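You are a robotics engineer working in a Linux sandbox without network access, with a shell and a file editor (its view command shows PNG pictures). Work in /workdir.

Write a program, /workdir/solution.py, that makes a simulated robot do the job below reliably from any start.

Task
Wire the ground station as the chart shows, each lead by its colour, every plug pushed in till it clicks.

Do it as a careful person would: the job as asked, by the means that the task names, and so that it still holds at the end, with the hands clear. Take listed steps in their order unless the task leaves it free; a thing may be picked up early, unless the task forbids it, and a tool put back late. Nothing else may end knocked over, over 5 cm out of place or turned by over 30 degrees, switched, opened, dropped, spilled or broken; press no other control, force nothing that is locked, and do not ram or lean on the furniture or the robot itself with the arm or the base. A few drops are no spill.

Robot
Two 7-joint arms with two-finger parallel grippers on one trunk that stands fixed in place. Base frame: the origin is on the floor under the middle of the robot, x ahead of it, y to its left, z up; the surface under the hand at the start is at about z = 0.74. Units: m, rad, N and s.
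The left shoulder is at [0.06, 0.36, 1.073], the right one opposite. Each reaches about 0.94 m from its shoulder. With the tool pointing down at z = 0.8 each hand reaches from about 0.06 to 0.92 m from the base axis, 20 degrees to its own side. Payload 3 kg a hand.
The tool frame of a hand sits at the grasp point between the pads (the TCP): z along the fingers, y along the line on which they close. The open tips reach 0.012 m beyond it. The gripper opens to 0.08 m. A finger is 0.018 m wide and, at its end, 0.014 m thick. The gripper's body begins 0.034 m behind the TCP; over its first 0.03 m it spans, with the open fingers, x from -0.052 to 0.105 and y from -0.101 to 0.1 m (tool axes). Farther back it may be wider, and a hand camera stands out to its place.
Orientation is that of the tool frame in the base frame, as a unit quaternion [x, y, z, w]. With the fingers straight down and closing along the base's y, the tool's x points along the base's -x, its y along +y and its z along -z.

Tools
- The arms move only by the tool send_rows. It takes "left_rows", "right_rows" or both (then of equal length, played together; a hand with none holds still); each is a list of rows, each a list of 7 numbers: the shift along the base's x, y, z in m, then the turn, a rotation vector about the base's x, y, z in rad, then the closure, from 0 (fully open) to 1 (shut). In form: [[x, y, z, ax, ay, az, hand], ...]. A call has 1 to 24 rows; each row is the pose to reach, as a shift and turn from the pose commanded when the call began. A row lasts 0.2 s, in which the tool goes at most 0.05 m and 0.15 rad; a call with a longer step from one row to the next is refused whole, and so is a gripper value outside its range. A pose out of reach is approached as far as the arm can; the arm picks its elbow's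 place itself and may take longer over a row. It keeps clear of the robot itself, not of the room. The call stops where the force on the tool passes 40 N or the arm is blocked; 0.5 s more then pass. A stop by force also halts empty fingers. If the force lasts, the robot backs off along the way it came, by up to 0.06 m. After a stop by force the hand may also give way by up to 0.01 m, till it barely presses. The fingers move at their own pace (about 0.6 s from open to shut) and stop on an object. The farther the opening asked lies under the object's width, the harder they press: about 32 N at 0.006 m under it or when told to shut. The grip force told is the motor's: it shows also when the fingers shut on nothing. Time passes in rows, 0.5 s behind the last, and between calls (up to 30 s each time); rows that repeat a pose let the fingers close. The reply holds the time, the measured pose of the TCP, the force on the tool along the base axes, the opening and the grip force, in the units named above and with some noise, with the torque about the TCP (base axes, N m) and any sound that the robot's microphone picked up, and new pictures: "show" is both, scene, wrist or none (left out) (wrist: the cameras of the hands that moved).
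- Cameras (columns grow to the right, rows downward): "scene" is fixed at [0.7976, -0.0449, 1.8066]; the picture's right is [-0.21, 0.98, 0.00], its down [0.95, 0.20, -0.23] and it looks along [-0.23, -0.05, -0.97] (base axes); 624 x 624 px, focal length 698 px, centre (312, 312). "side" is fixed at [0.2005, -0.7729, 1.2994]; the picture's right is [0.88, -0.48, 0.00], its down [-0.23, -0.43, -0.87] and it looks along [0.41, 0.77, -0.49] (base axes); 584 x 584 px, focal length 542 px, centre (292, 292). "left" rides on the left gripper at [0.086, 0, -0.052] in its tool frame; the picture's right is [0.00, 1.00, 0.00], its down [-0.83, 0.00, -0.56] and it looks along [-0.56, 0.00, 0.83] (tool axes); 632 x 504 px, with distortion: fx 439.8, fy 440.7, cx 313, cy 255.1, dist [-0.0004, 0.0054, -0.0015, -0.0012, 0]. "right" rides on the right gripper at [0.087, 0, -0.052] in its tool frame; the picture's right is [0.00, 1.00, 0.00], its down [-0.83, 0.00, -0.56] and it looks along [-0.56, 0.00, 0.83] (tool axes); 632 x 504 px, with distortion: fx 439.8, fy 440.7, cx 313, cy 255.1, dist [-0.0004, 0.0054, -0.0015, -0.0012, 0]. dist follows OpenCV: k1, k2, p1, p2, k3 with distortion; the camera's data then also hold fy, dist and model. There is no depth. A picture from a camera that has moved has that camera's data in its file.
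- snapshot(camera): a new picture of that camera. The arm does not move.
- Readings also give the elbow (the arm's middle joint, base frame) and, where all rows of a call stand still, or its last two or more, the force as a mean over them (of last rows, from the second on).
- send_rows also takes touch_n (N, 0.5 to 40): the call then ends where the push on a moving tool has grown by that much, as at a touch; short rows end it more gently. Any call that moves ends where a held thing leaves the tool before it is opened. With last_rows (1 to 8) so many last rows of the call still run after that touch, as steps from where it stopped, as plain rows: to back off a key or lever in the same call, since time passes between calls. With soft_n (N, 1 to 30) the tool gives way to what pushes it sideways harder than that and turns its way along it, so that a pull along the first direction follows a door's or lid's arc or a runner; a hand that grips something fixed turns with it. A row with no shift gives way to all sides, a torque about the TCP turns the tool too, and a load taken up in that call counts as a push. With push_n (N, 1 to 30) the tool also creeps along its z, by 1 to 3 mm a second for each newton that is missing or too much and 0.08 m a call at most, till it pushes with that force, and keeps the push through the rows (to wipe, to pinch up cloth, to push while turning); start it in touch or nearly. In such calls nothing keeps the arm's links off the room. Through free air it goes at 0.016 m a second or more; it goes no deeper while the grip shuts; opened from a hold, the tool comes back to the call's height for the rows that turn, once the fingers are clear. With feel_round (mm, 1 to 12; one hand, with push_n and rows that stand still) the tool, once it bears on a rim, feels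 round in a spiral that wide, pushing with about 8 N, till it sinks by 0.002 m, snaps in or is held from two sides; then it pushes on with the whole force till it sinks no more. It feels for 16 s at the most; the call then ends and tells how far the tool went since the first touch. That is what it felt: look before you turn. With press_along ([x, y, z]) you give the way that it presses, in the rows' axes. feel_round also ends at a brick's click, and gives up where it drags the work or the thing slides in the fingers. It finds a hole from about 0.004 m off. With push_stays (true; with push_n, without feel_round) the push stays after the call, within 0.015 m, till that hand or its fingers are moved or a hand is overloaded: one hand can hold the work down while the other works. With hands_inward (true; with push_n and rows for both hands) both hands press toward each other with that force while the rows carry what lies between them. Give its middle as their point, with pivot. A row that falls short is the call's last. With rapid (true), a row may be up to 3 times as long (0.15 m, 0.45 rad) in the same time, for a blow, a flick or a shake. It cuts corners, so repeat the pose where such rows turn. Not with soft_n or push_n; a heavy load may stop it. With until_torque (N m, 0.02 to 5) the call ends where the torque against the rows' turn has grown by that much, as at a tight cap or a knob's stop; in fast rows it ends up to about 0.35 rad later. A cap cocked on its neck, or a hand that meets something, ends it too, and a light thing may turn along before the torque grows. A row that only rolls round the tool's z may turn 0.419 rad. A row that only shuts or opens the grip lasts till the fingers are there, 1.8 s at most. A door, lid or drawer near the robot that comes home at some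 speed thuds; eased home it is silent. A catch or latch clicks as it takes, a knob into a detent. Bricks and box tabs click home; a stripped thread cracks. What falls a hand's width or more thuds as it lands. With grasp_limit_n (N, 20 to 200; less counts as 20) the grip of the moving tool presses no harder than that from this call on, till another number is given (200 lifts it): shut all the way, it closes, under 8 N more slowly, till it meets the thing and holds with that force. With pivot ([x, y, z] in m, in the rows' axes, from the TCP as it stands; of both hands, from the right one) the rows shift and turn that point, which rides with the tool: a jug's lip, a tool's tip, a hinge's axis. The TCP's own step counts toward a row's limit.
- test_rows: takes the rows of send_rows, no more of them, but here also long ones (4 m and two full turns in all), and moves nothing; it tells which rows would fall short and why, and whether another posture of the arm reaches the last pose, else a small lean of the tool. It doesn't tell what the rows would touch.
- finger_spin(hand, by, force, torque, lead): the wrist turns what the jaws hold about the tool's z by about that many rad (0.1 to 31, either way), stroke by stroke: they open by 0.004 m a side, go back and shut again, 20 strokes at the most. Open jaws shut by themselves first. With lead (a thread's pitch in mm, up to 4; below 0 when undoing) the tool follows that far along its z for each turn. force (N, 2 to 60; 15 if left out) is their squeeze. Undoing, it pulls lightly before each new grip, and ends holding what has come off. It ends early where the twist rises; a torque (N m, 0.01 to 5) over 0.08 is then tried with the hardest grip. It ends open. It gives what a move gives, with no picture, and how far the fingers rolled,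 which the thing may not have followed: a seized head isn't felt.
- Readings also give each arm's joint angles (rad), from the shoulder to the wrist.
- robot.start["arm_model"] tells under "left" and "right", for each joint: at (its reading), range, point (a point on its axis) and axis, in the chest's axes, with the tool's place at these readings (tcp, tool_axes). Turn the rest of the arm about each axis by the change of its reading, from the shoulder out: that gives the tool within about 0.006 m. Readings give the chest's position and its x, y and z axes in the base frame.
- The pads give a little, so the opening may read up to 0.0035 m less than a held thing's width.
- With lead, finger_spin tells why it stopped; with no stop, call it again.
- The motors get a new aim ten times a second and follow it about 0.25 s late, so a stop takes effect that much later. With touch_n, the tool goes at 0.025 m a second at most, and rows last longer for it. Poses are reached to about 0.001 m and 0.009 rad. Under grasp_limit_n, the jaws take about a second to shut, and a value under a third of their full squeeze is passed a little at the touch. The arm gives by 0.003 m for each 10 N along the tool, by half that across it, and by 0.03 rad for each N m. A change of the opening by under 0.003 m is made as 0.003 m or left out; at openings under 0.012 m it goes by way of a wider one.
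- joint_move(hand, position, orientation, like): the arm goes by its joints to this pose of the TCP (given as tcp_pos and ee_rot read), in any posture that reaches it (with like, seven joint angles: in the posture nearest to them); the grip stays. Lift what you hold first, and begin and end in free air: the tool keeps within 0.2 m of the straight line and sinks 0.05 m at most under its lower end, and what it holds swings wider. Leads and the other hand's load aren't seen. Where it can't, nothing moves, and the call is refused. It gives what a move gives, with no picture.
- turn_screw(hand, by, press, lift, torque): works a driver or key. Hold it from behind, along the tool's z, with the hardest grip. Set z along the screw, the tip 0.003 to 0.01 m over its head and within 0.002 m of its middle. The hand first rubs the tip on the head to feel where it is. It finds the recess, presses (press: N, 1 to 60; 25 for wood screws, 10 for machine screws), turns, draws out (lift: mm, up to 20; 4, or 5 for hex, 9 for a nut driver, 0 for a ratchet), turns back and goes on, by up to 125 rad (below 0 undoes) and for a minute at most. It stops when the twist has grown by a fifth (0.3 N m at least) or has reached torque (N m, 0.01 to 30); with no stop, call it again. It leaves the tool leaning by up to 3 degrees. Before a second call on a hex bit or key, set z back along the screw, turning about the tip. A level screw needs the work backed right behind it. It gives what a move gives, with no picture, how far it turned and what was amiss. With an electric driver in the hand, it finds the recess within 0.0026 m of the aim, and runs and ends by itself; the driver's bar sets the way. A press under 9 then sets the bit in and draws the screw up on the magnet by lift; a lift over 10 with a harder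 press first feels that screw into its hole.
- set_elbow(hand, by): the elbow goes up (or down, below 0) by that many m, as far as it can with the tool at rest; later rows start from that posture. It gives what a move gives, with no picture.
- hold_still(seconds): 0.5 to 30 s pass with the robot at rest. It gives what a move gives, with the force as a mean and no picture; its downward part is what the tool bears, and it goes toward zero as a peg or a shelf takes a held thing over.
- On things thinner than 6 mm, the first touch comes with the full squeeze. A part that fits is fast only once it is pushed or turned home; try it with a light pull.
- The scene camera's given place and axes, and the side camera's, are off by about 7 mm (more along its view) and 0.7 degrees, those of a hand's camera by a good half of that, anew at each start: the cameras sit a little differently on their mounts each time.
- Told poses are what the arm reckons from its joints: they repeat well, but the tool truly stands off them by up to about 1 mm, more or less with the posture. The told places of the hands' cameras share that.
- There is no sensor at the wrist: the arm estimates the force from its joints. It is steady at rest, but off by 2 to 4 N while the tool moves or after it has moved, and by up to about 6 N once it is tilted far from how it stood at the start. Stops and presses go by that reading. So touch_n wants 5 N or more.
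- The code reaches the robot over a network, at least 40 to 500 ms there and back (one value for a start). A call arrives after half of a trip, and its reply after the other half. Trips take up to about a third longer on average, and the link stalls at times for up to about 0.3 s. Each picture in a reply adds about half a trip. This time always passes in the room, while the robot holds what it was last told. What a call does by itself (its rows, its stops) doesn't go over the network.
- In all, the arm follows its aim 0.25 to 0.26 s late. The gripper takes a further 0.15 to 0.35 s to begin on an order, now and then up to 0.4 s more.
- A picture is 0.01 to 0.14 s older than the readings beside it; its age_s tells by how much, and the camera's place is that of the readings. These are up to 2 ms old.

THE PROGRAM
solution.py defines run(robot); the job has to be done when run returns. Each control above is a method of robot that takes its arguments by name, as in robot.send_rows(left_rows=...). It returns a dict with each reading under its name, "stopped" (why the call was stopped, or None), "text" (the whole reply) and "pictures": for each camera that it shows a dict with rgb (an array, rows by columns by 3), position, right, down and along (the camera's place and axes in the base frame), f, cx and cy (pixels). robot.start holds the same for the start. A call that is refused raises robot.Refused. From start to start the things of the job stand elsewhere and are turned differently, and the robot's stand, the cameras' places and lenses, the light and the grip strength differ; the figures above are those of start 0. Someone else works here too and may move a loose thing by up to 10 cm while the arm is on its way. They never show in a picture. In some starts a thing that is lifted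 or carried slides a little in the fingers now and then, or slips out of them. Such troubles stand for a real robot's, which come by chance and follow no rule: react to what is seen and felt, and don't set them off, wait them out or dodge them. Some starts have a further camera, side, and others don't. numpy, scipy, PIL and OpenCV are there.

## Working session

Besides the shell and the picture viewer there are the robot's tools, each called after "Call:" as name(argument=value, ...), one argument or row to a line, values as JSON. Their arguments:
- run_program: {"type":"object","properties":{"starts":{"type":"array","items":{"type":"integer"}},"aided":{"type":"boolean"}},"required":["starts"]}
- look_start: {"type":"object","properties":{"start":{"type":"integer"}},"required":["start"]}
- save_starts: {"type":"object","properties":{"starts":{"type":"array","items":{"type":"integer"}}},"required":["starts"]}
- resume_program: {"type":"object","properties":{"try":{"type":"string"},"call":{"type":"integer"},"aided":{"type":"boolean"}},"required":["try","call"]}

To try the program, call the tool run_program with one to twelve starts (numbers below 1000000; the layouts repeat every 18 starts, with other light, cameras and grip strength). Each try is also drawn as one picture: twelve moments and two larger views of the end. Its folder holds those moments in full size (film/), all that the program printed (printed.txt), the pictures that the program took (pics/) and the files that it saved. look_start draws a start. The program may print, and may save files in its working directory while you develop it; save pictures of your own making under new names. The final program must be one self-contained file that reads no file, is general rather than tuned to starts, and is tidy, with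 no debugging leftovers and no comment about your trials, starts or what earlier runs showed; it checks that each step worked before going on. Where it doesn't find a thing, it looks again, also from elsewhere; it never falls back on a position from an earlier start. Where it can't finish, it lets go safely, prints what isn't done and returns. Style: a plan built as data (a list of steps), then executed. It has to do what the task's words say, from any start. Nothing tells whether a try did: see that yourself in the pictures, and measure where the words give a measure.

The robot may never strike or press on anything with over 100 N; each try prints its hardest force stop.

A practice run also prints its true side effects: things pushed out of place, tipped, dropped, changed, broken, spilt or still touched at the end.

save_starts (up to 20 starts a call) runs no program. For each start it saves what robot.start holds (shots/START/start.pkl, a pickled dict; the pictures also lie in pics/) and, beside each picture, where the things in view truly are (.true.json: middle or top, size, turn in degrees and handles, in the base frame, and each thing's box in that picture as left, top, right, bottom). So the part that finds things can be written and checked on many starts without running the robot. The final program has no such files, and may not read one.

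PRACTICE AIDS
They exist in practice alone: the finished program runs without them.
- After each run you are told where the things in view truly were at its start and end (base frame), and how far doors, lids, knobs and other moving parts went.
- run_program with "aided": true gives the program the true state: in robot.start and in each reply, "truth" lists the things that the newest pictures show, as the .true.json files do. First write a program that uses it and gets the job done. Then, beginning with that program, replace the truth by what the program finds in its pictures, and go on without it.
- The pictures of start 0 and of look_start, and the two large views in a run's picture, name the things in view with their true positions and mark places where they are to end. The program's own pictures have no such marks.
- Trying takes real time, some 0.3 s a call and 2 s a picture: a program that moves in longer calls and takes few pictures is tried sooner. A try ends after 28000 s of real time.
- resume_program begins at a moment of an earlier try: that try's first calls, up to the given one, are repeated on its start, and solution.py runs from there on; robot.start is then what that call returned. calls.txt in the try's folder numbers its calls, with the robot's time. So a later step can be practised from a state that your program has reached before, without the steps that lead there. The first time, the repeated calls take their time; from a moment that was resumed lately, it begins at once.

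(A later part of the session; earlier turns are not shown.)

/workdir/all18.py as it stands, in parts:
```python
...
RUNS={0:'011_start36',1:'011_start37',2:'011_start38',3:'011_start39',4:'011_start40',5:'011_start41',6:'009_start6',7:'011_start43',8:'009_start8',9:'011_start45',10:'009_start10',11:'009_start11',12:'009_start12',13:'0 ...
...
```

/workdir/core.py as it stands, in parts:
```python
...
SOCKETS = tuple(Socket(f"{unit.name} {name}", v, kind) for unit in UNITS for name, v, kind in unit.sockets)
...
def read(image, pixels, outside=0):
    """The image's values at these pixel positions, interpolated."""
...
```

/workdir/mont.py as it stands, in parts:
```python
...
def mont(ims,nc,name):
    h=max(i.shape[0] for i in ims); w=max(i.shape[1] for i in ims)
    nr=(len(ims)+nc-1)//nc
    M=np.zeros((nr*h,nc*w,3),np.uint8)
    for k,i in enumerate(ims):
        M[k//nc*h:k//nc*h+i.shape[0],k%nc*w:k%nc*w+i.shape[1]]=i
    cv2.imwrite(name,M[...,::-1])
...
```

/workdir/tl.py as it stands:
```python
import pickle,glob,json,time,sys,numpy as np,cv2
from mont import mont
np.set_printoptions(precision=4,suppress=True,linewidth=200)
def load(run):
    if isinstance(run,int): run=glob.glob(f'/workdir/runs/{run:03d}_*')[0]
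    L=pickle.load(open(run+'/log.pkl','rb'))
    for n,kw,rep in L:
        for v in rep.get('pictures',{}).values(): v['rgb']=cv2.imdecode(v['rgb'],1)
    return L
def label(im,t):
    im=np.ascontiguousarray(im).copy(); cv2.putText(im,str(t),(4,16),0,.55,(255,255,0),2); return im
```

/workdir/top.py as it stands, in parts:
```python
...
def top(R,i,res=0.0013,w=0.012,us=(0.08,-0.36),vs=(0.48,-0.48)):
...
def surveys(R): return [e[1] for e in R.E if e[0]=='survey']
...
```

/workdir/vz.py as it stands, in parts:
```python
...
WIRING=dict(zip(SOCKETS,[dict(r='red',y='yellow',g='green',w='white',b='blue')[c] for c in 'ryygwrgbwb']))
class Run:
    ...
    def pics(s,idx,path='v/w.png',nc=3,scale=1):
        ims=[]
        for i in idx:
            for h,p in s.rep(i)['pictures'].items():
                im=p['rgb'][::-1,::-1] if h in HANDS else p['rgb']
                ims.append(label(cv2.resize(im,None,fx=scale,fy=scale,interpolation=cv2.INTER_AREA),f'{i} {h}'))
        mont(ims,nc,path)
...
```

```bash
cd /workdir && cat src/dev.py tr.py top.py vz.py m4.py; ls runs; free -m
```

```text
import pickle as _pickle, time as _time, builtins as _b, traceback as _tb
_real_run = run
class _Logged:
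    def __init__(s, robot):
        s._r = robot; s.start = robot.start; s.Refused = robot.Refused
        s.log = [("start", {}, s.pack(robot.start))]
    def pack(s, rep):
        rep = dict(rep)
        if "pictures" in rep:
            rep["pictures"] = {c: {**v, "rgb": cv2.imencode(".png", np.asarray(v["rgb"]))[1]} for c, v in rep["pictures"].items()}
        return rep
    def __getattr__(s, name):
        f = getattr(s._r, name)
        def call(**kw):
            rep = f(**kw)
            s.log.append((name, kw, s.pack(rep)))
            if rep.get("stopped") or rep.get("heard"):
                print("   <", str(rep.get("stopped"))[:150], rep.get("heard"))
            for h in HANDS:
                if np.linalg.norm(rep.get(h + "_force", 0)) > 12: print("   F", h, rep[h + "_force"])
            return rep
        return call
_events = []
def _fmt(job, x):
    st = job.station.get("left")
    if isinstance(x, Socket): return f"#{SOCKETS.index(x)}{job.wiring.get(x, '')}"
    if isinstance(x, Grip): return f"G({x.cost:.1f} {x.hand} {_fmt(job, x.pose)} off{x.offset*1000:.0f} {'D' if x.direct else 'shift'}{' crowded' if x.crowded else ''}{' side' if np.linalg.norm((x.entry - x.pose)[:2]) > 0.01 else ''})"
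    if isinstance(x, dict): return " ".join(_fmt(job, k) + _fmt(job, v) for k, v in x.items())
    if isinstance(x, np.ndarray) and x.shape == (5,):
        l = st.to_local(x[:3]) * 1000
        return f"[{l[0]:.1f} {l[1]:.1f} {l[2]:.1f} {np.degrees(x[3]):.0f}° {np.degrees(x[4]):.1f}°]"
    if isinstance(x, (tuple, list, set, frozenset)): return "(" + " ".join(filter(None, (_fmt(job, y) for y in x))) + ")"
    if isinstance(x, Scene) or callable(x) or isinstance(x, np.ndarray): return ""
    if isinstance(x, float): return f"{x:.4f}"
    return str(x)
def _wrap(name, r):
    f = getattr(Job, name)
    def g(job, *a, **k):
        c0 = len(r.log)
        if name in ("wire", "lay_aside", "reseat"): print(name.upper().replace("LAY_ASIDE", "DRAW_BACK"), *[np.round(x, 2) for x in a[1:]], _fmt(job, a[0]))
        out = f(job, *a, **k)
        if name == "survey": out_, out = out, dict(job.plugs)
        if name not in ("wire", "lay_aside", "reseat"): print(" ", name, "->", _fmt(job, out))
        plain = lambda xs: [tuple(x) if isinstance(x, (Grip, Socket)) else {SOCKETS.index(k): v for k, v in x.items()} if isinstance(x, dict) else [SOCKETS.index(k) for k in x] if isinstance(x, (set, frozenset, list)) and all(isinstance(k, Socket) for k in x) else x for x in xs if not (isinstance(x, Scene) or callable(x))]
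        _events.append((name, c0, len(r.log), plain(a), plain(out if type(out) is tuple else [out]),
                        {h: (job.arms.mount[h], job.station[h].origin, job.station[h].yaw) for h in job.station}, [SOCKETS.index(s) for s in job.filled]))
        return out_ if name == "survey" else out
    setattr(Job, name, g)
def run(robot):
    r = _Logged(robot)
    out = open("trace.txt", "w")
    lines = []
    def p(*a, **k):
        _b.print(f"[{len(r.log)-1} {r.log[-1][2].get('time_s')}]", *a, file=out, flush=True)
        lines.append(" ".join(map(str, a)))
    globals()["print"] = p
    np.set_printoptions(precision=4, suppress=True, linewidth=200)
    for name in _TRACED:
        if hasattr(Job, name): _wrap(name, r)
    t = _time.time()
    try:
        _real_run(r)
    except BaseException:
        p(_tb.format_exc()); raise
    finally:
        _pickle.dump(r.log, open("log.pkl", "wb")); _pickle.dump(_events, open("events.pkl", "wb"))
        _b.print(f"real {_time.time()-t:.0f}s cpu {_time.process_time():.0f}s;", lines[-1][:200] if lines else "", "| robot", r.log[-1][2].get("time_s"))
_TRACED = "wire lay_aside reseat survey choose_grip look_closely take free_spot shift carry measure_held put_back push_home inspect".split()
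_fit = fit_raised_plug
def fit_raised_plug(view, colour, guess, spread):
    p, s = _fit(view, colour, guess, spread)
    if spread is HELD: print("    held", ((p - guess) * [1e3, 1e3, 1e3, 57, 57]).round(1), round(s, 3))
    return p, s
_plan = make_plan
def make_plan(job, failures):
    plan = _plan(job, failures)
    print("PLAN", " ".join(a[0] + ">" + b[0] for a, b in job.layout.stacked), "|", " ".join(s.action[0].replace("w", "").replace("l", "d") + (_fmt(job, s.arguments[0])[1:3] if s.arguments else "") for s in plan if s != LOOK))
    return plan
import sys,re,glob
def short(g):
    g=re.sub(r'\.\d(?=[ °\]])','',g); return g.replace('left','L').replace('right','R')
for name in sys.argv[1:]:
  name,*rng=name.split(':')
  for d in sorted(glob.glob(f'/workdir/runs/{name}')):
    L=open(d+'/trace.txt').read().split('\n')
    print('==',d.split('/')[-1]); blocks=[]; oks=[]
    def flush():
        if oks: print('  ok:',' '.join(oks)); oks.clear()
    for l in L:
        if re.search(r'\] (WIRE|DRAW_BACK|RESEAT|PLAN|INSPECT 0|Step|All|Not)',l) or not blocks: blocks.append([])
        blocks[-1].append(l)
    for b in blocks:
        t='\n'.join(b); n=int(re.match(r'\[(\d+)',b[0]).group(1))
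        if rng and not int(rng[0])<=n<=int(rng[1]): continue
        stops=[l for l in b if ('  < ' in l and 'snap' not in l) or '   F ' in l]
        if not rng and not stops and t.count('take ->')==1 and t.count('look_closely')==1 and ('push_home -> True' in t and t.count('measure_held')==1 or 'DRAW' in b[0] and 'shift -> True' in t):
            g=re.findall(r'take -> G\((.*)\)',t)[-1]
            oks.append(('d' if 'DRAW' in b[0] else '')+b[0].split()[-1][1:3]+('t' if int(re.search(r'off(\d+)',g).group(1))>14 else '')+('c' if 'crowded' in g else '')+('s' if 'side' in g else '')); continue
        if 'INSPECT' in b[0]:
            flush(); v=[l.split('INSPECT ')[1].replace('[',' ').split()[:4] for l in b if 'INSPECT' in l]
            print('  INSPECT',' '.join(f"{a[0]}:{a[3]}"+('' if a[1]=='True' else 'F')+('' if float(a[2])>0.07 else f'(q{a[2]})') for a in v)); continue
        if 'PLAN' not in b[0]: flush()
        for l in b:
            l=re.sub(r'stopped in row (\d+) \((\w)\w+ hand\): (the force on the tool )?',r'\2 row\1 ',l); l=re.sub(r'; the commanded pose.*?(\S+)$',r' \1',l); l=re.sub(r' +',' ',l)
            l=l.replace('changed by as much as was asked','touch').replace('it sank and bears again, or is held from two sides','sank')
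            if 'inspect ->' in l or not l or ('survey' in l and len(l)>150): continue
            if not rng and re.search(r'survey|look_closely -> \(|carry -> True|measure_held -> \[|PLAN|shift -> True|take -> G|snap',l): continue
            if not rng and 'choose_grip' in l and any('look_closely -> (' in m for m in b[b.index(next(x for x in b if x.startswith(l.split(']')[0]) and 'choose_grip' in x))+1:][:1]): continue
            print('   ',short(re.sub(r'^\[(\d+) [\d.]+\]',r'\1',l))[:150] if not rng else l[:170])
    flush()
from vz import *
def top(R,i,res=0.0013,w=0.012,us=(0.08,-0.36),vs=(0.48,-0.48)):
    U=np.arange(us[0],us[1],-res); V=np.arange(vs[0],vs[1],-res); G=grid(U,V,[w]).reshape(len(U),len(V),3)
    out=np.zeros((len(U),len(V),3),np.float32)
    for h in HANDS:
        if h not in R.L[i][2]['pictures']: continue
        v=R.view(i,h); im=v.sample(v.rgb,R.st[h].to_base(G))
        m=(im.sum(2)>0)&((G[...,1]*SIDE[h]>0)|(out.sum(2)==0))
        out[m]=im[m]
    out=np.clip(out*1.3,0,255).astype(np.uint8)
    for u in (-0.1,-0.2,-0.3): out[int((us[0]-u)/res),::6]=255
    return out
def surveys(R): return [e[1] for e in R.E if e[0]=='survey']
if __name__=='__main__':
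    ims=[]
    for a in sys.argv[1:]:
        n,*idx=a.split(':'); R=Run(n); S=surveys(R)
        for k in idx:
            i=S[int(k)] if int(k)<0 else min(S,key=lambda s:abs(s-int(k)))
            ims.append(label(top(R,i),f'{n} {i}'))
    mont(ims,2,'v/w.png')
from tl import *
from core import *
def overlay(S,c,plugs,centre=None,half=None,zoom=None,size=400):
    v=S.view
    if centre is None: centre=v.project(plugs[0][:3])
    if half is None: half=int(0.035*440/np.linalg.norm(plugs[0][:3]-v.position))
    z=size/(2*half)
    M=np.array([[-z,0,size/2+z*centre[0]],[0,-z,size/2+z*centre[1]]])
    im=cv2.warpAffine(v.rgb,M,(size,size),flags=cv2.INTER_CUBIC)
    m=cv2.warpAffine(S.masks[c].astype(np.uint8),M,(size,size),flags=cv2.INTER_NEAREST)
    im[cv2.morphologyEx(m,cv2.MORPH_GRADIENT,np.ones((2,2),np.uint8))>0]=(0,255,255)
    for p in plugs:
        for q in v.project(place(p,plug_outline(v,p))):
            cv2.circle(im,tuple(np.round(M@np.r_[q,1]).astype(int).tolist()),1,(255,0,255),-1)
    return im
WIRING=dict(zip(SOCKETS,[dict(r='red',y='yellow',g='green',w='white',b='blue')[c] for c in 'ryygwrgbwb']))
class Run:
    def __init__(s,d):
        if not d.startswith('/'): d=glob.glob(f'/workdir/runs/{d}')[0]
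        s.d=d; s.L=pickle.load(open(d+'/log.pkl','rb')); s.E=pickle.load(open(d+'/events.pkl','rb'))
        s.cal=s.E[-1][5]; s.st={h:Frame(c[1],c[2]) for h,c in s.cal.items()}
    def rep(s,i):
        r=dict(s.L[i][2]); r['pictures']={k:{**v,'rgb':cv2.imdecode(v['rgb'],1)} for k,v in r.get('pictures',{}).items()}; return r
    def view(s,i,h=None):
        r=s.rep(i); h=h or [k for k in r['pictures'] if k in HANDS][0]
        return View(r,h,s.cal[h][0])
    def filled(s,i):
        e=[e for e in s.E if e[2]<=i+1]; return [SOCKETS[k] for k in e[-1][6]] if e else []
    def sight(s,i,h=None):
        v=s.view(i,h); return Sight(v,s.st[v.hand],s.filled(i))
    def truth(s,i,c):
        out=[]
        for t in s.L[i][2].get('truth',[]):
            if t['name']==c+' plug':
                yaw=np.radians(t['yaw']+90); p=np.array(t['centre'])
                out.append(np.r_[p+heading(yaw)*(0.024-t['size'][2]/2),yaw,np.radians(90-t['tilt'])])
        return out
    def pics(s,idx,path='v/w.png',nc=3,scale=1):
        ims=[]
        for i in idx:
            for h,p in s.rep(i)['pictures'].items():
                im=p['rgb'][::-1,::-1] if h in HANDS else p['rgb']
                ims.append(label(cv2.resize(im,None,fx=scale,fy=scale,interpolation=cv2.INTER_AREA),f'{i} {h}'))
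        mont(ims,nc,path)
    def show(s,idx):
        for i in idx:
            n,kw,r=s.L[i]
            hs=[h for h in HANDS if h+'_rows' in kw] or ([kw['hand']] if 'hand' in kw else [])
            print(i,n,{k:(len(v) if 'rows' in k else v) for k,v in kw.items()},r.get('time_s'),(r.get('stopped') or '')[:90],r.get('heard') or '')
            for h in hs:
                R=Rotation.from_quat(r[h+'_ee_rot']).as_matrix(); yaw=np.arctan2(-R[0,1],R[1,1]); pitch=np.arctan2(R[:,2]@heading(yaw),-R[2,2])
                print('    ',h,(s.st[h].to_local(r[h+'_tcp_pos'])*1000).round(1),np.degrees([yaw,pitch]).round(1),'last row',np.round(kw.get(h+'_rows',[[0]])[-1],4),'F',r[h+'_force'],'w',r[h+'_width'],'q',r[h+'_joint angles'])
            extra=[k for k in r if k not in s.L[0][2] and not k.endswith('mean force') and 'allow' not in k and k not in('truth','heard')]
            if extra: print('    ',{k:r[k] for k in extra})
            odd=[l for l in r['text'].split('\n') if l.split(':')[0] not in r and 'allow' not in l]
            if odd: print('    TEXT',odd)
from vz import *
from top import surveys
import time,sys
from collections import Counter
def layout(R,i):
    sights=[R.sight(j,h) for j in range(i,i+2) if len(R.L[j][2].get('pictures',{}))==2 and (j==i or R.st['left'].to_local(R.L[j][2]['left_tcp_pos'])[1]>0.37 and R.L[j][2]['left_tcp_pos'][2]>1.0 and R.st['left'].to_local(R.L[j][2]['left_tcp_pos'])[0]>-0.07) for h in HANDS]
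    sc=Scene(sights,R.st['left']); job=Job.__new__(Job); job.station=R.st; job.mate=mates(WIRING); F=R.filled(i); plugs={}
    for s in SOCKETS:
        if s not in F:
            f=[p for p,_ in sc.plugs(WIRING[s])[:1+(job.mate[s] not in F)]]
            if f: plugs[s]=job.plug_for(s,f)
    return Layout(sc,plugs,WIRING),F,R.st
def report(n,Y,F,st):
    t=time.time(); reach=0.8+np.minimum(*[parking_strain(st[h],h) for h in HANDS]); out=[]; done=set(F)
    for ss,moves in Y.stages(F,{s:reach for s in SOCKETS}):
        for s,g in moves:
            p=Y.spots[s]; out.append(f'd{SOCKETS.index(s)}{WIRING[s][0]}({p[0]*1e2:.0f},{p[1]*1e2:.0f}>{g[0]*1e2:.0f},{g[1]*1e2:.0f})')
        out+=[f'{SOCKETS.index(s)}{WIRING[s][0].upper()}' for s in ss]
    print(n,' '.join(a[0]+'>'+b[0] for a,b in Y.stacked),[(SOCKETS.index(s),np.round(m,2)) for s,m in Y.clasps()] or '','|',' '.join(out),f'{time.time()-t:.1f}s')
if __name__=='__main__':
  if sys.argv[1]=='all':
    import os
    from all18 import RUNS
    if not os.path.exists('lay18.pkl'):
        D={}
        for k,n in RUNS.items():
            R=Run(n); Y,F,st=layout(R,surveys(R)[0]); del Y.hindrance; D[k]=Y.__dict__,st
        pickle.dump(D,open('lay18.pkl','wb'))
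    for k,(d,st) in pickle.load(open('lay18.pkl','rb')).items():
        Y=Layout.__new__(Layout); Y.__dict__=d; Y.hindrance=functools.cache(Y.hindrance); report(k,Y,[],st)
  else:
    for a in sys.argv[1:]:
        n,*idx=a.split(':'); R=Run(n); S=surveys(R)
        for k in idx or [0]:
            i=min(S,key=lambda s:abs(s-int(k))); report(f'{n}:{i}',*layout(R,i))
002_start0
003_start0
004_start0
005_start1
005_start10
005_start13
005_start15
005_start17
005_start2
005_start3
005_start4
005_start7
005_start9
006_start0
006_start3
007_start0
007_start15
007_start3
007_start9
008_start1
008_start2
008_start3
008_start4
008_start5
008_start6
008_start7
008_start8
009_start10
009_start11
009_start12
009_start13
009_start2
009_start5
009_start6
009_start8
010_start2
011_start36
011_start37
011_start38
011_start39
011_start40
011_start41
011_start43
011_start45
011_start50
011_start51
011_start52
011_start53
012_start54
012_start55
012_start56
012_start57
012_start59
012_start61
012_start62
012_start64
012_start65
012_start66
012_start69
012_start71
               total        used        free      shared  buff/cache   available
Mem:            3984         342        3411          13         458        3641
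Swap:              0           0           0
```

```bash
cd /workdir && sed -i 's/> 12: print("   F"/> 26: print("   F"/' src/dev.py && python3 - <<'E'
import re
s=open('/workdir/tr.py').read()
s=s.replace("L=open(d+'/trace.txt').read().split('\\n')","L=[l for l in open(d+'/trace.txt').read().split('\\n') if '   F ' not in l or np.linalg.norm([float(x) for x in re.findall(r'-?\\d+\\.\\d*',l.split('   F ')[1])])>26]")
s=s.replace("import sys,re,glob","import sys,re,glob\nimport numpy as np")
open('/workdir/tr.py','w').write(s)
E
python3 tr.py 012_start56 | head -60; python3 top.py 012_start56:10:110:135:194
```

```text
== 012_start56
  ok: d7bt d0r d5r 1y
    58 WIRE #2yellow
    60 choose_grip -> (G(1 L [-174 94 19 -43° 11°] off2 D crowded side))
    66 held [-0 -0. 0 0 -0] 0.096
    71 < l row2 touch None
    73 push_home -> True
  ok: d8w d4wt d6g d3gc d9b 9b 7b 4w 8wc
    194 DRAW_BACK [-0 -0.34] #3green
    195 choose_grip -> (G(5 R [-180 -199 13 -2° 3°] off120 shift))
    196 look_closely -> None
    198 choose_grip -> (G(3 R [-70 -212 15 -8° 3°] off2 shift side))
    199 look_closely -> None
    202 choose_grip -> (G(3 R [-74 -210 15 -8° 3°] off7 shift side))
    203 look_closely -> None
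    203 Step lay_aside failed: the green plug couldn't be laid aside
    207 DRAW_BACK [-0 -0.34] #3green
    211 choose_grip -> (G(4 R [-74 -211 15 -8° 3°] off12 shift side))
    212 look_closely -> None
    216 choose_grip -> (G(3 R [-70 -213 15 -8° 3°] off7 shift side))
    217 look_closely -> None
    221 choose_grip -> (G(4 R [-74 -211 15 -8° 3°] off12 shift side))
    222 look_closely -> None
    222 Step lay_aside failed: the green plug couldn't be laid aside
    226 WIRE #3green
    230 choose_grip -> (G(2 R [-74 -211 19 -26° 11°] off12 D side))
    231 look_closely -> None
    235 choose_grip -> (G(1 R [-70 -213 15 -8° 3°] off7 D side))
    236 look_closely -> None
    240 choose_grip -> (G(2 R [-74 -211 15 -8° 3°] off12 D side))
    241 look_closely -> None
    245 choose_grip -> (G(2 R [-74 -211 15 -8° 3°] off12 D side))
    246 look_closely -> None
    250 choose_grip -> (G(2 R [-74 -211 15 -8° 3°] off12 D side))
    251 look_closely -> None
    255 choose_grip -> (G(2 R [-74 -211 19 -26° 11°] off12 D side))
    256 look_closely -> None
    256 Step wire failed: the green plug didn't go into RECORDER DC IN
    260 WIRE #3green
    264 choose_grip -> (G(1 R [-70 -214 15 -8° 3°] off7 D side))
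    265 look_closely -> None
    269 choose_grip -> (G(2 R [-74 -211 15 -8° 3°] off12 D side))
    270 look_closely -> None
    274 choose_grip -> (G(1 R [-70 -214 15 -8° 3°] off7 D side))
    275 look_closely -> None
    279 choose_grip -> (G(1 R [-70 -214 15 -8° 3°] off7 D side))
    280 look_closely -> None
    284 choose_grip -> (G(1 R [-70 -214 15 -8° 3°] off7 D side))
    285 look_closely -> None
    291 choose_grip -> (G(2 R [-74 -211 15 -8° 3°] off12 D side))
    292 look_closely -> None
    292 Step wire failed: the green plug didn't go into RECORDER DC IN
    296 WIRE #3green
    300 choose_grip -> (G(2 R [-74 -211 15 -8° 3°] off12 D side))
    301 look_closely -> None
    305 choose_grip -> (G(2 R [-74 -211 15 -8° 3°] off12 D side))
    306 look_closely -> None
    310 choose_grip -> (G(2 R [-74 -211 19 -26° 11°] off12 D side))
    311 look_closely -> None
    315 choose_grip -> (G(2 R [-74 -211 15 -8° 3°] off12 D side))
```

View /workdir/v/w.png

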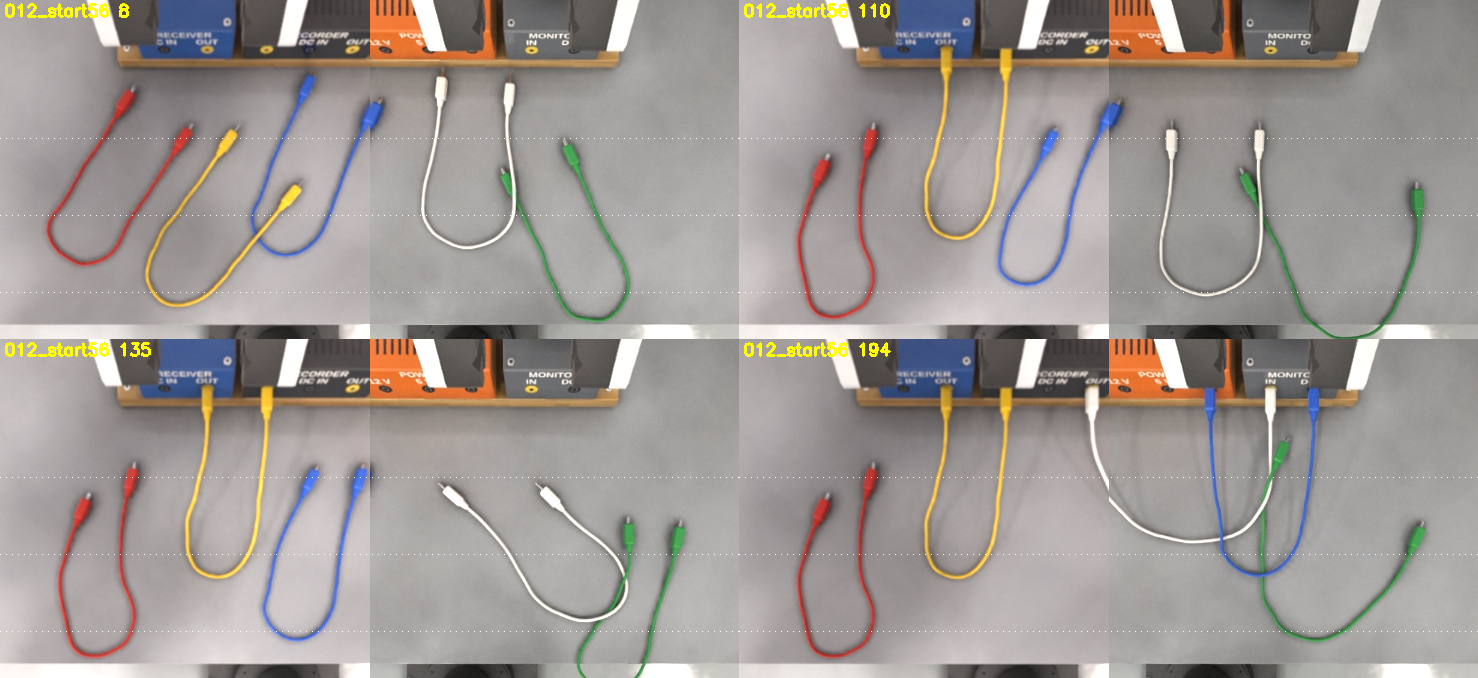

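```bash
cd /workdir && ls runs/012_start54 runs/012_start65; cat runs/012_start54/printed.txt | tail -5; tail -3 runs/012_start54/calls.txt; tail -3 runs/012_start54/trace.txt; python3 - <<'E'
from vz import *
R=Run('012_start56')
R.pics([194,196,199,231],nc=3,scale=0.8)
E
```

```text
runs/012_start54:
calls.txt
film
film.png
pics
printed.txt
solution.py
trace.txt

runs/012_start65:
pics
printed.txt
solution.py
trace.txt
149 459.2 s send_rows
150 468.3 s send_rows
151 471.1 s send_rows
[146 451.0]   take -> G(4.8 left [-212.1 153.2 13.3 -2° 3.0°] off40 shift)
[146 451.0]   free_spot -> [-279.9 156.0 13.3 -2° 3.0°]
[150 468.3]   shift -> True
```

View /workdir/v/w.png

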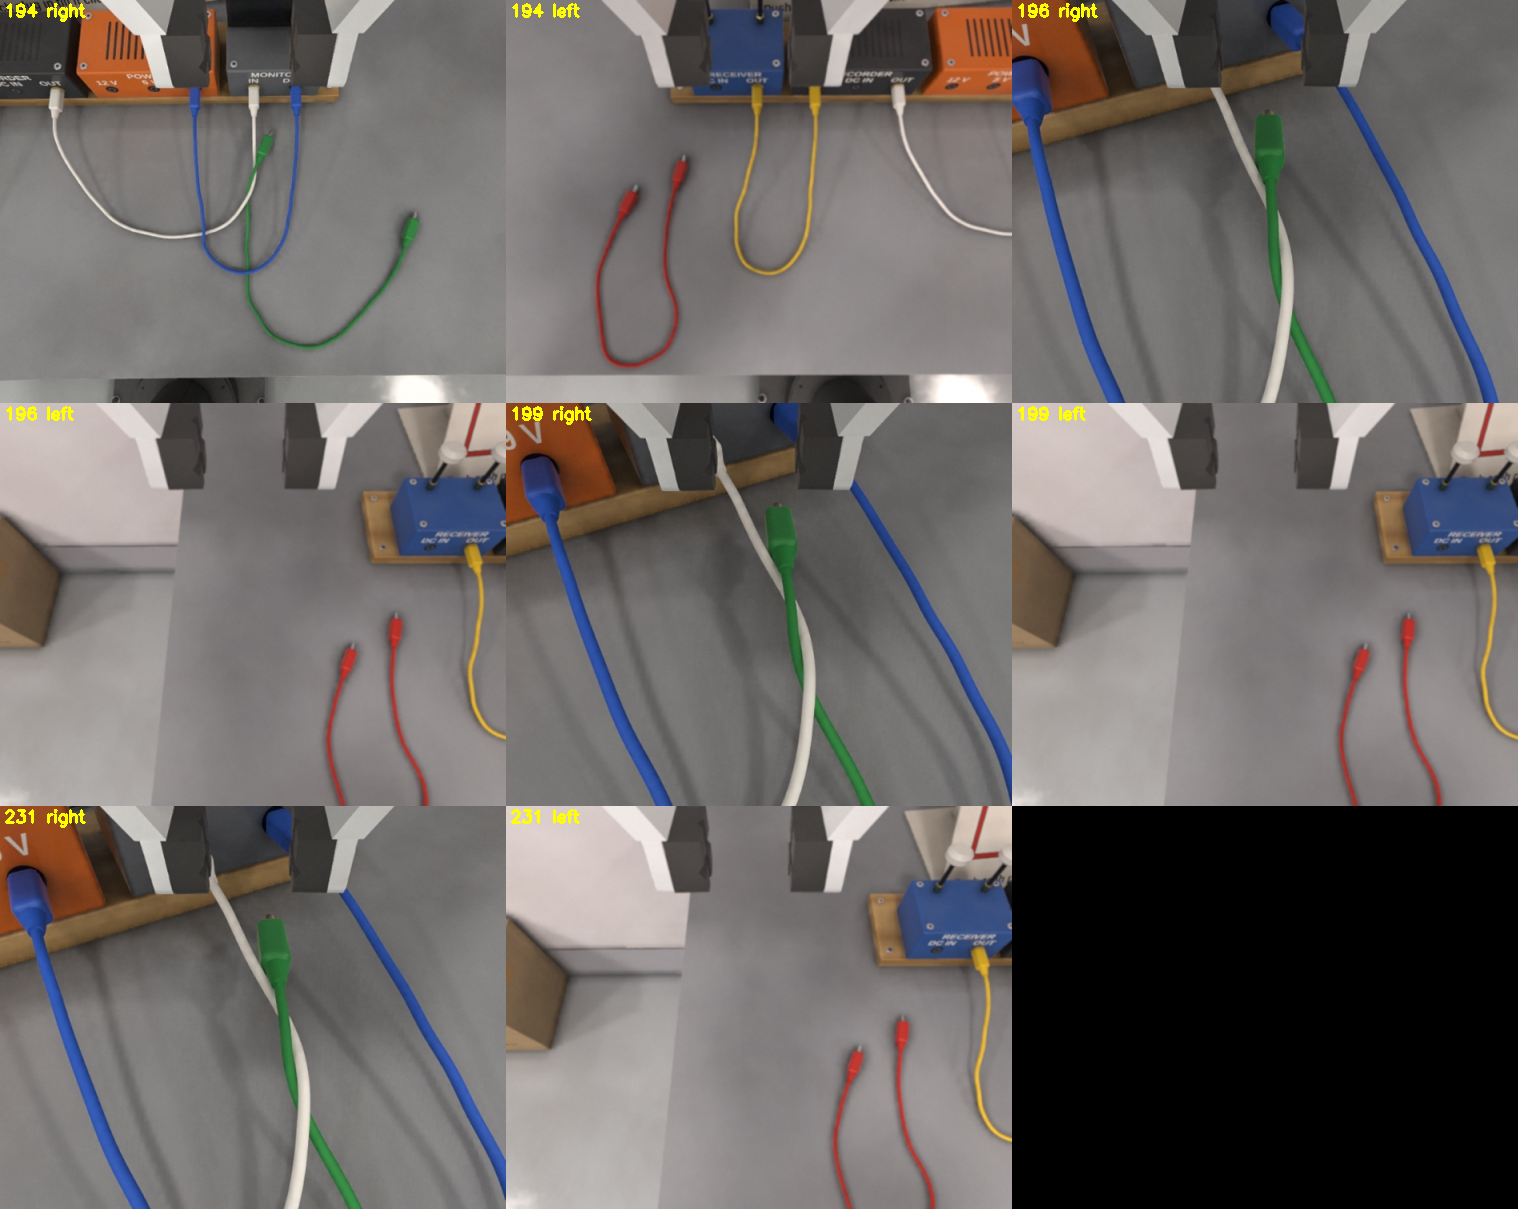

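```bash
cd /workdir && python3 tr.py 012_start55 012_start59 | cut -c1-140 | head -120
```

```text
== 012_start55
  ok: d9bt d6g d3gt d7b 9b 7b
    86 WIRE #4white
    88 choose_grip -> (G(5 R [-228 -135 13 -24° 3°] off128 shift))
    93 free_spot -> [-381 -161 13 -24° 3°]
    99 choose_grip -> (G(0 L [-253 -155 15 1° 3°] off2 D))
    106 held [-1 0 0 -0. -0] 0.081
    111 < l row3 touch None
    114 push_home -> True
  ok: 8w 0r 5r
    159 DRAW_BACK [-0 0.17] #1yellow
    161 choose_grip -> (G(5 L [-96 191 13 -21° 3°] off64 shift))
    166 free_spot -> [-240 240 13 -21° 3°]
    167 < l row10 touch None
    169 < l row6 touch None
    171 shift -> False
    171 Step lay_aside failed: the yellow plug couldn't be laid aside
  ok: 1y 2y 3g 6g
  INSPECT 0:-1.6 1:1.2 2:1.2 5:0.2 6:0.8 7:0.8 3:0.8 4:0.8 8:-0.3 9:-0.2
    239 All plugs are in.
== 012_start59
    7 DRAW_BACK [-0 0.19] #1yellow
    9 choose_grip -> (G(6 L [-112 279 13 -44° 3°] off144 shift))
    13 < l row5 touch None
    14 take -> None
    19 choose_grip -> (G(6 L [-82 231 13 -27° 3°] off88 shift))
    24 free_spot -> [-198 349 13 -27° 3°]
  ok: d9b d7bt d0r d5rs d7b d7b 2y 1y d6g d3g 9b
    171 WIRE #7blue
    173 choose_grip -> (G(5 L [-176 103 13 -75° 3°] off56 shift))
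    178 free_spot -> [-145 -17 13 -75° 3°]
    179 < l row13 touch None
    182 < l row6 touch None
    184 shift -> False
    186 choose_grip -> (G(0 R [-161 86 14 105° 3°] off2 D))
    192 < r row14 touch None
    192 carry -> False
    192 free_spot -> [-182 -2 14 20° 3°]
    193 < r row4 touch None
    196 < r row6 touch None
    198 shift -> False
    198 put_back -> None
    200 choose_grip -> (G(1 R [-145 30 14 75° 3°] off12 D))
    207 held [ 0 0 -0 0 2] 0.12
    213 push_home -> True
  ok: 4w 8w
    243 DRAW_BACK [-0 0.31] #5red
    245 choose_grip -> (G(6 L [-110 136 13 60° 3°] off152 shift))
    250 < l row6 touch None
    251 take -> None
    256 choose_grip -> (G(6 L [-155 115 13 -5° 3°] off208 shift))
    261 free_spot -> [-220 -61 13 -5° 3°]
    262 < l row13 touch None
    265 < l row5 touch None
    267 shift -> False
    267 Step lay_aside failed: the red plug couldn't be laid aside
  ok: 5r 0r
    298 WIRE #3green
    300 choose_grip -> (G(0 R [-219 -327 15 9° 11°] off2 D))
    308 held [-0 0 0 0 0] 0.113
    313 < r row2 touch None
    314 < r row2 touch None
    315 < r row3 touch None
    318 push_home -> True
    318 WIRE #6green
    320 choose_grip -> (G(0 R [-188 -291 14 -79° 3°] off2 D))
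    327 held [ 2 -0. -0 0 -0] 0.117
    330 held [ 2 -0 -1. 0 -1] 0.118
    336 push_home -> True
  INSPECT 0:-0.1 1:1. 2:-1.6 5:0.7 6:0.6 7:0.5 3:0.5 4:0.4 8:-0.2 9:-0.2
    342 All plugs are in.
```

```bash
cd /workdir && python3 top.py 012_start59:7:28:100:130:171:185:215:243
```

```text
(no output)
```

View /workdir/v/w.png

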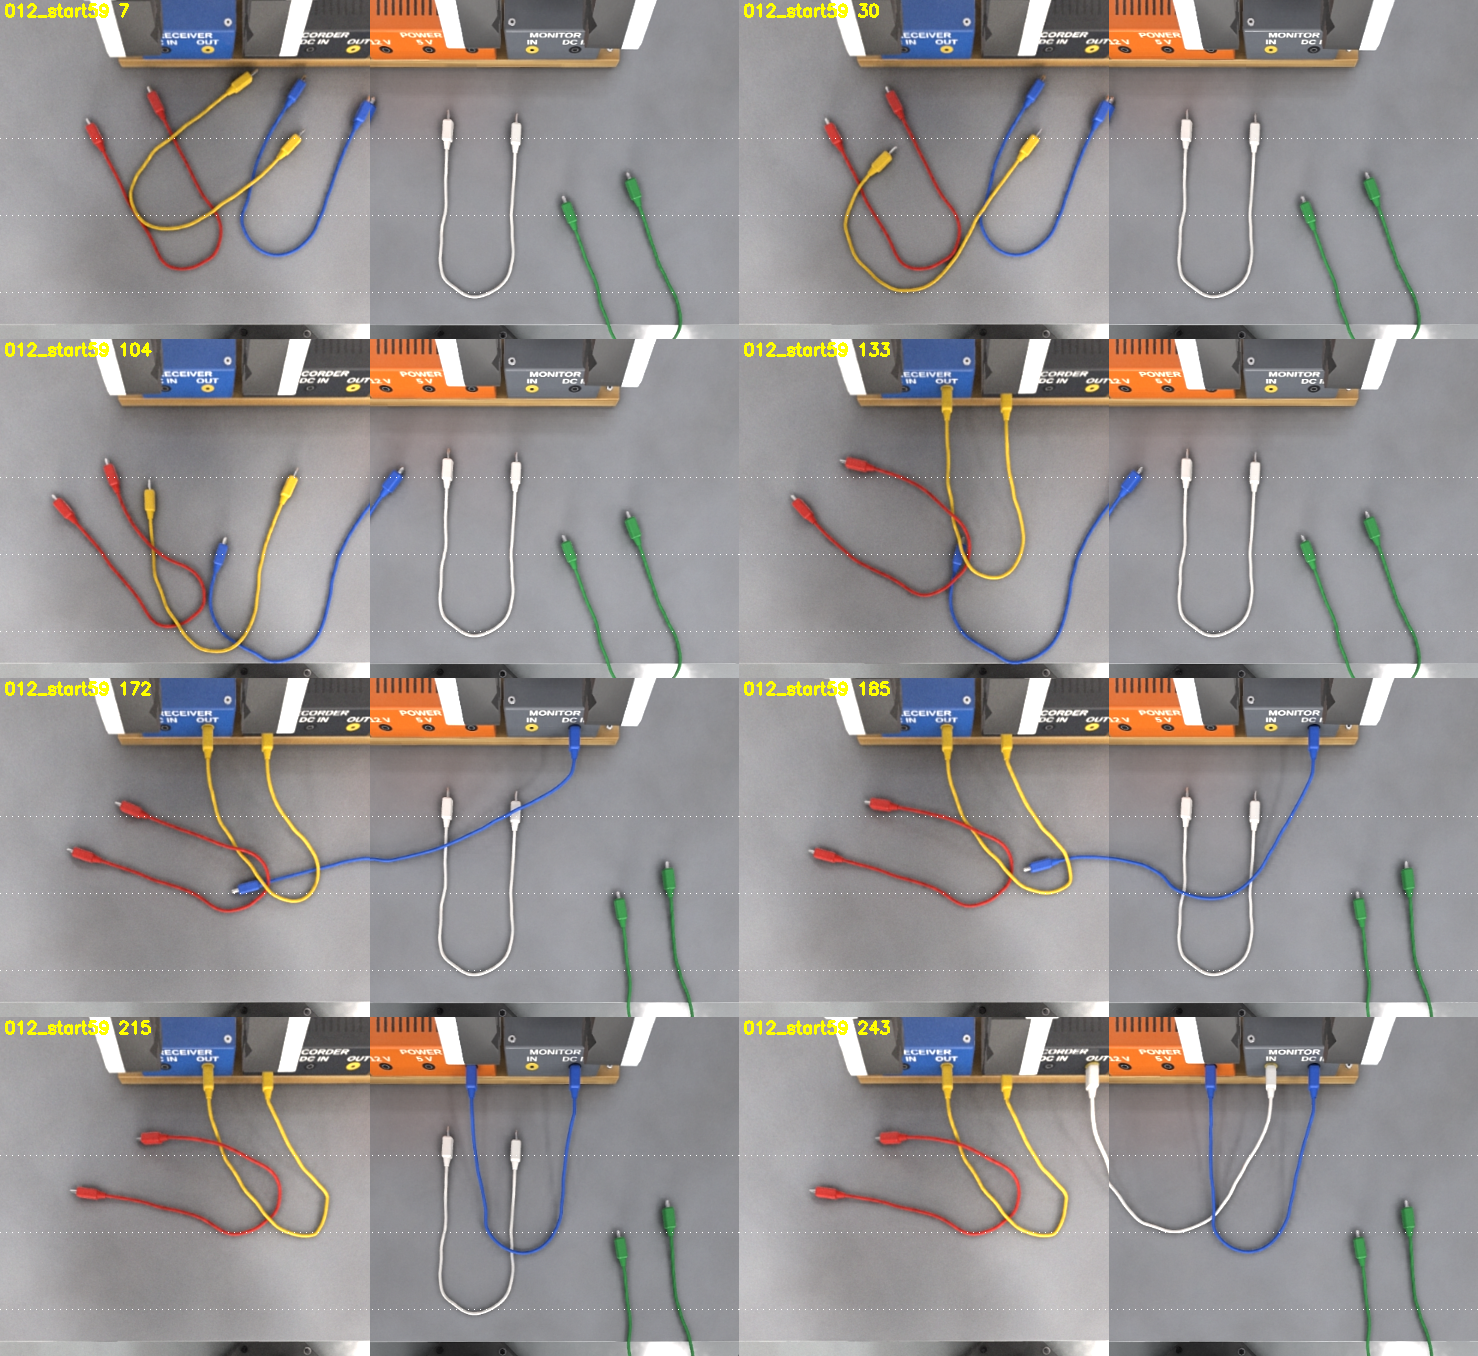

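```bash
cd /workdir && cat all18.py | head -20; python3 m4.py all; python3 - <<'E'
from top import *
from all18 import RUNS
ims=[]
for k,n in RUNS.items():
    R=Run(n); S=surveys(R); im=top(R,S[0],res=0.0019,us=(0.02,-0.36),vs=(0.48,-0.48))
    for s in SOCKETS:
        c={'red':(255,0,0),'yellow':(255,255,0),'green':(0,255,0),'white':(255,255,255),'blue':(0,80,255)}[WIRING[s]]
        cv2.circle(im,(int((0.48-s.v)/0.0019),5),4,c,-1)
    ims.append(label(im,str(k)))
mont(ims,3,'v/w.png')
E
```

```text
from vz import *
from top import top
RUNS={0:'011_start36',1:'011_start37',2:'011_start38',3:'011_start39',4:'011_start40',5:'011_start41',6:'009_start6',7:'011_start43',8:'009_start8',9:'011_start45',10:'009_start10',11:'009_start11',12:'009_start12',13:'009_start13',14:'011_start50',15:'011_start51',16:'011_start52',17:'011_start53'}
if __name__=='__main__':
    ims=[]
    for k,n in RUNS.items():
        R=Run(n); st=[l for l in open(R.d+'/trace.txt') if 'PLAN' in l][0].split('PLAN')[1].split('|')[0]
        i=[e[1] for e in R.E if e[0]=='survey'][0]
        ims.append(label(top(R,i,res=0.0015,w=0.004,us=(0.04,-0.37)),f'{k} x{R.st["left"].origin[0]:.2f} y{R.st["left"].origin[1]:.2f} {st}'))
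    mont(ims,3,'v/w.png')
0 b>w g>w  | d5r(-3,15>-10,9) d0r(-4,24>-10,27) 1Y 2Y d6g(-11,-33>-16,-42) d3g(-15,-24>-16,-35) d4w(-14,-14>-18,-13) 9B 7B 5R 0R 3G 6G 4W 8W 1.2s
1 r>y w>b  | d9b(-3,-15>-12,-24) d6g(-3,-38>-16,-43) d3g(-3,-29>-10,-37) 4W 8W 9B 7B d0r(-9,30>-10,30) 5R 0R d1y(-4,17>-10,15) 1Y 2Y 3G 6G 1.3s
2 y>b w>g  | d7b(-3,8>-10,8) d0r(-5,32>-14,38) d5r(-10,24>-10,31) 1Y 2Y d8w(-4,-18>-10,-20) d4w(-3,-9>-10,-8) d6g(-12,-26>-18,-40) d3g(-16,-18>-20,-34) 9B 7B 4W 8W 3G 6G 5R 0R 1.3s
3   | 1Y 2Y d7b(-7,3>-20,2) d6g(-6,-35>-16,-43) d3g(-11,-28>-12,-37) 4W 8W 9B 7B 3G 6G d0r(-7,36>-14,36) 5R 0R 1.3s
4   | d7b(-4,5>-10,4) d9b(-4,-5>-10,-3) d6g(-7,-33>-16,-43) d3g(-6,-24>-10,-37) 9B 7B d1y(-7,18>-10,18) d0r(-1,43>-14,43) d5r(3,35>-10,35) 1Y 2Y 4W 8W 3G 6G 5R 0R 1.3s
5 y>b y>r  | d1y(-2,17>-10,19) d9b(-6,1>-10,-3) d7b(-4,9>-12,4) d0r(-9,36>-14,40) d5r(-5,28>-10,34) 1Y 2Y d6g(-17,-34>-18,-39) d3g(-20,-26>-22,-33) 9B 7B 4W 8W 3G 6G 5R 0R 1.4s
6   | 4W 8W d6g(5,-44>-16,-44) d3g(4,-35>-10,-38) 9B 7B d0r(-3,35>-14,35) 5R 0R d1y(-5,19>-10,18) 1Y 2Y 3G 6G 1.3s
7 g>w  | d7b(-4,7>-10,6) d6g(-6,-24>-16,-39) d3g(-11,-16>-22,-33) d4w(-9,-11>-22,-12) 9B 7B 2Y 1Y 3G 6G 4W 8W d0r(-6,36>-12,32) 5R 0R 1.4s
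8 g>w  | d9b(-7,1>-10,-0) d6g(-22,-25>-22,-39) d3g(-19,-16>-22,-33) d4w(-9,-15>-20,-12) d8w(-11,-24>-10,-21) 9B 7B d2y(-3,15>-10,17) 2Y 1Y 3G 6G 4W 8W d0r(-4,37>-14,38) 5R 0R 1.3s
9 b>w w>b  | d2y(-8,15>-10,15) d0r(-0,36>-14,38) d5r(-5,28>-10,31) 2Y 1Y d7b(-11,3>-18,2) 8W 4W d3g(-10,-30>-22,-33) 9B 7B 3G 6G 5R 0R 1.3s
10 g>w  | d7b(-5,3>-10,2) d6g(-16,-31>-20,-43) d3g(-20,-25>-14,-37) d4w(-9,-16>-22,-12) d8w(-5,-24>-10,-21) 9B 7B 1Y 2Y 3G 6G 4W 8W 5R 0R 1.3s
11 r>y y>r g>w  | 1Y 2Y d9b(-6,-12>-10,-12) d6g(-5,-41>-16,-43) d3g(-4,-32>-10,-37) d4w(-4,-20>-10,-20) d8w(-3,-29>-22,-26) 9B 7B 3G 6G 4W 8W d0r(-12,37>-14,36) 5R 0R 1.3s
12 b>w w>b  | d9b(-6,-15>-22,-16) d2y(-3,10>-10,10) d6g(-7,-33>-16,-40) d3g(-12,-26>-20,-34) 4W 8W 9B 7B d5r(-2,30>-10,30) d0r(-8,37>-14,38) 5R 0R 1Y 2Y 3G 6G 1.3s
13 y>b  | 1Y 2Y d4w(-3,-13>-10,-8) d8w(-8,-21>-10,-20) d3g(-15,-28>-22,-31) 9B 7B 4W 8W 3G 6G d0r(-6,39>-14,39) 5R 0R 1.3s
14   | d4w(-6,-20>-10,-9) d8w(-4,-29>-10,-21) d6g(-5,-37>-16,-43) d3g(-10,-30>-12,-37) 9B 7B 1Y 2Y 4W 8W 3G 6G 5R 0R 1.3s
15 w>b  | d7b(-8,4>-18,9) d6g(-12,-33>-16,-39) d3g(-16,-25>-22,-33) 8W 4W 9B 7B 1Y 2Y 3G 6G d0r(4,42>-14,43) d5r(8,35>-10,35) 5R 0R 1.4s
16   | d7b(-7,5>-20,6) d6g(-5,-35>-16,-43) d3g(-5,-26>-10,-37) 4W 8W 9B 7B 1Y 2Y 3G 6G d0r(-6,41>-14,41) 5R 0R 1.4s
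17 b>y b>w r>y y>b [(2, array([-0.12, -0.05]))] | d4w(-5,-13>-10,-5) d6g(-8,-37>-16,-43) d3g(-8,-28>-10,-37) 9B 7B 4W 8W d0r(-8,32>-12,32) d5r(-3,25>-10,26) 5R 0R 1Y 2Y 3G 6G 1.6s
```

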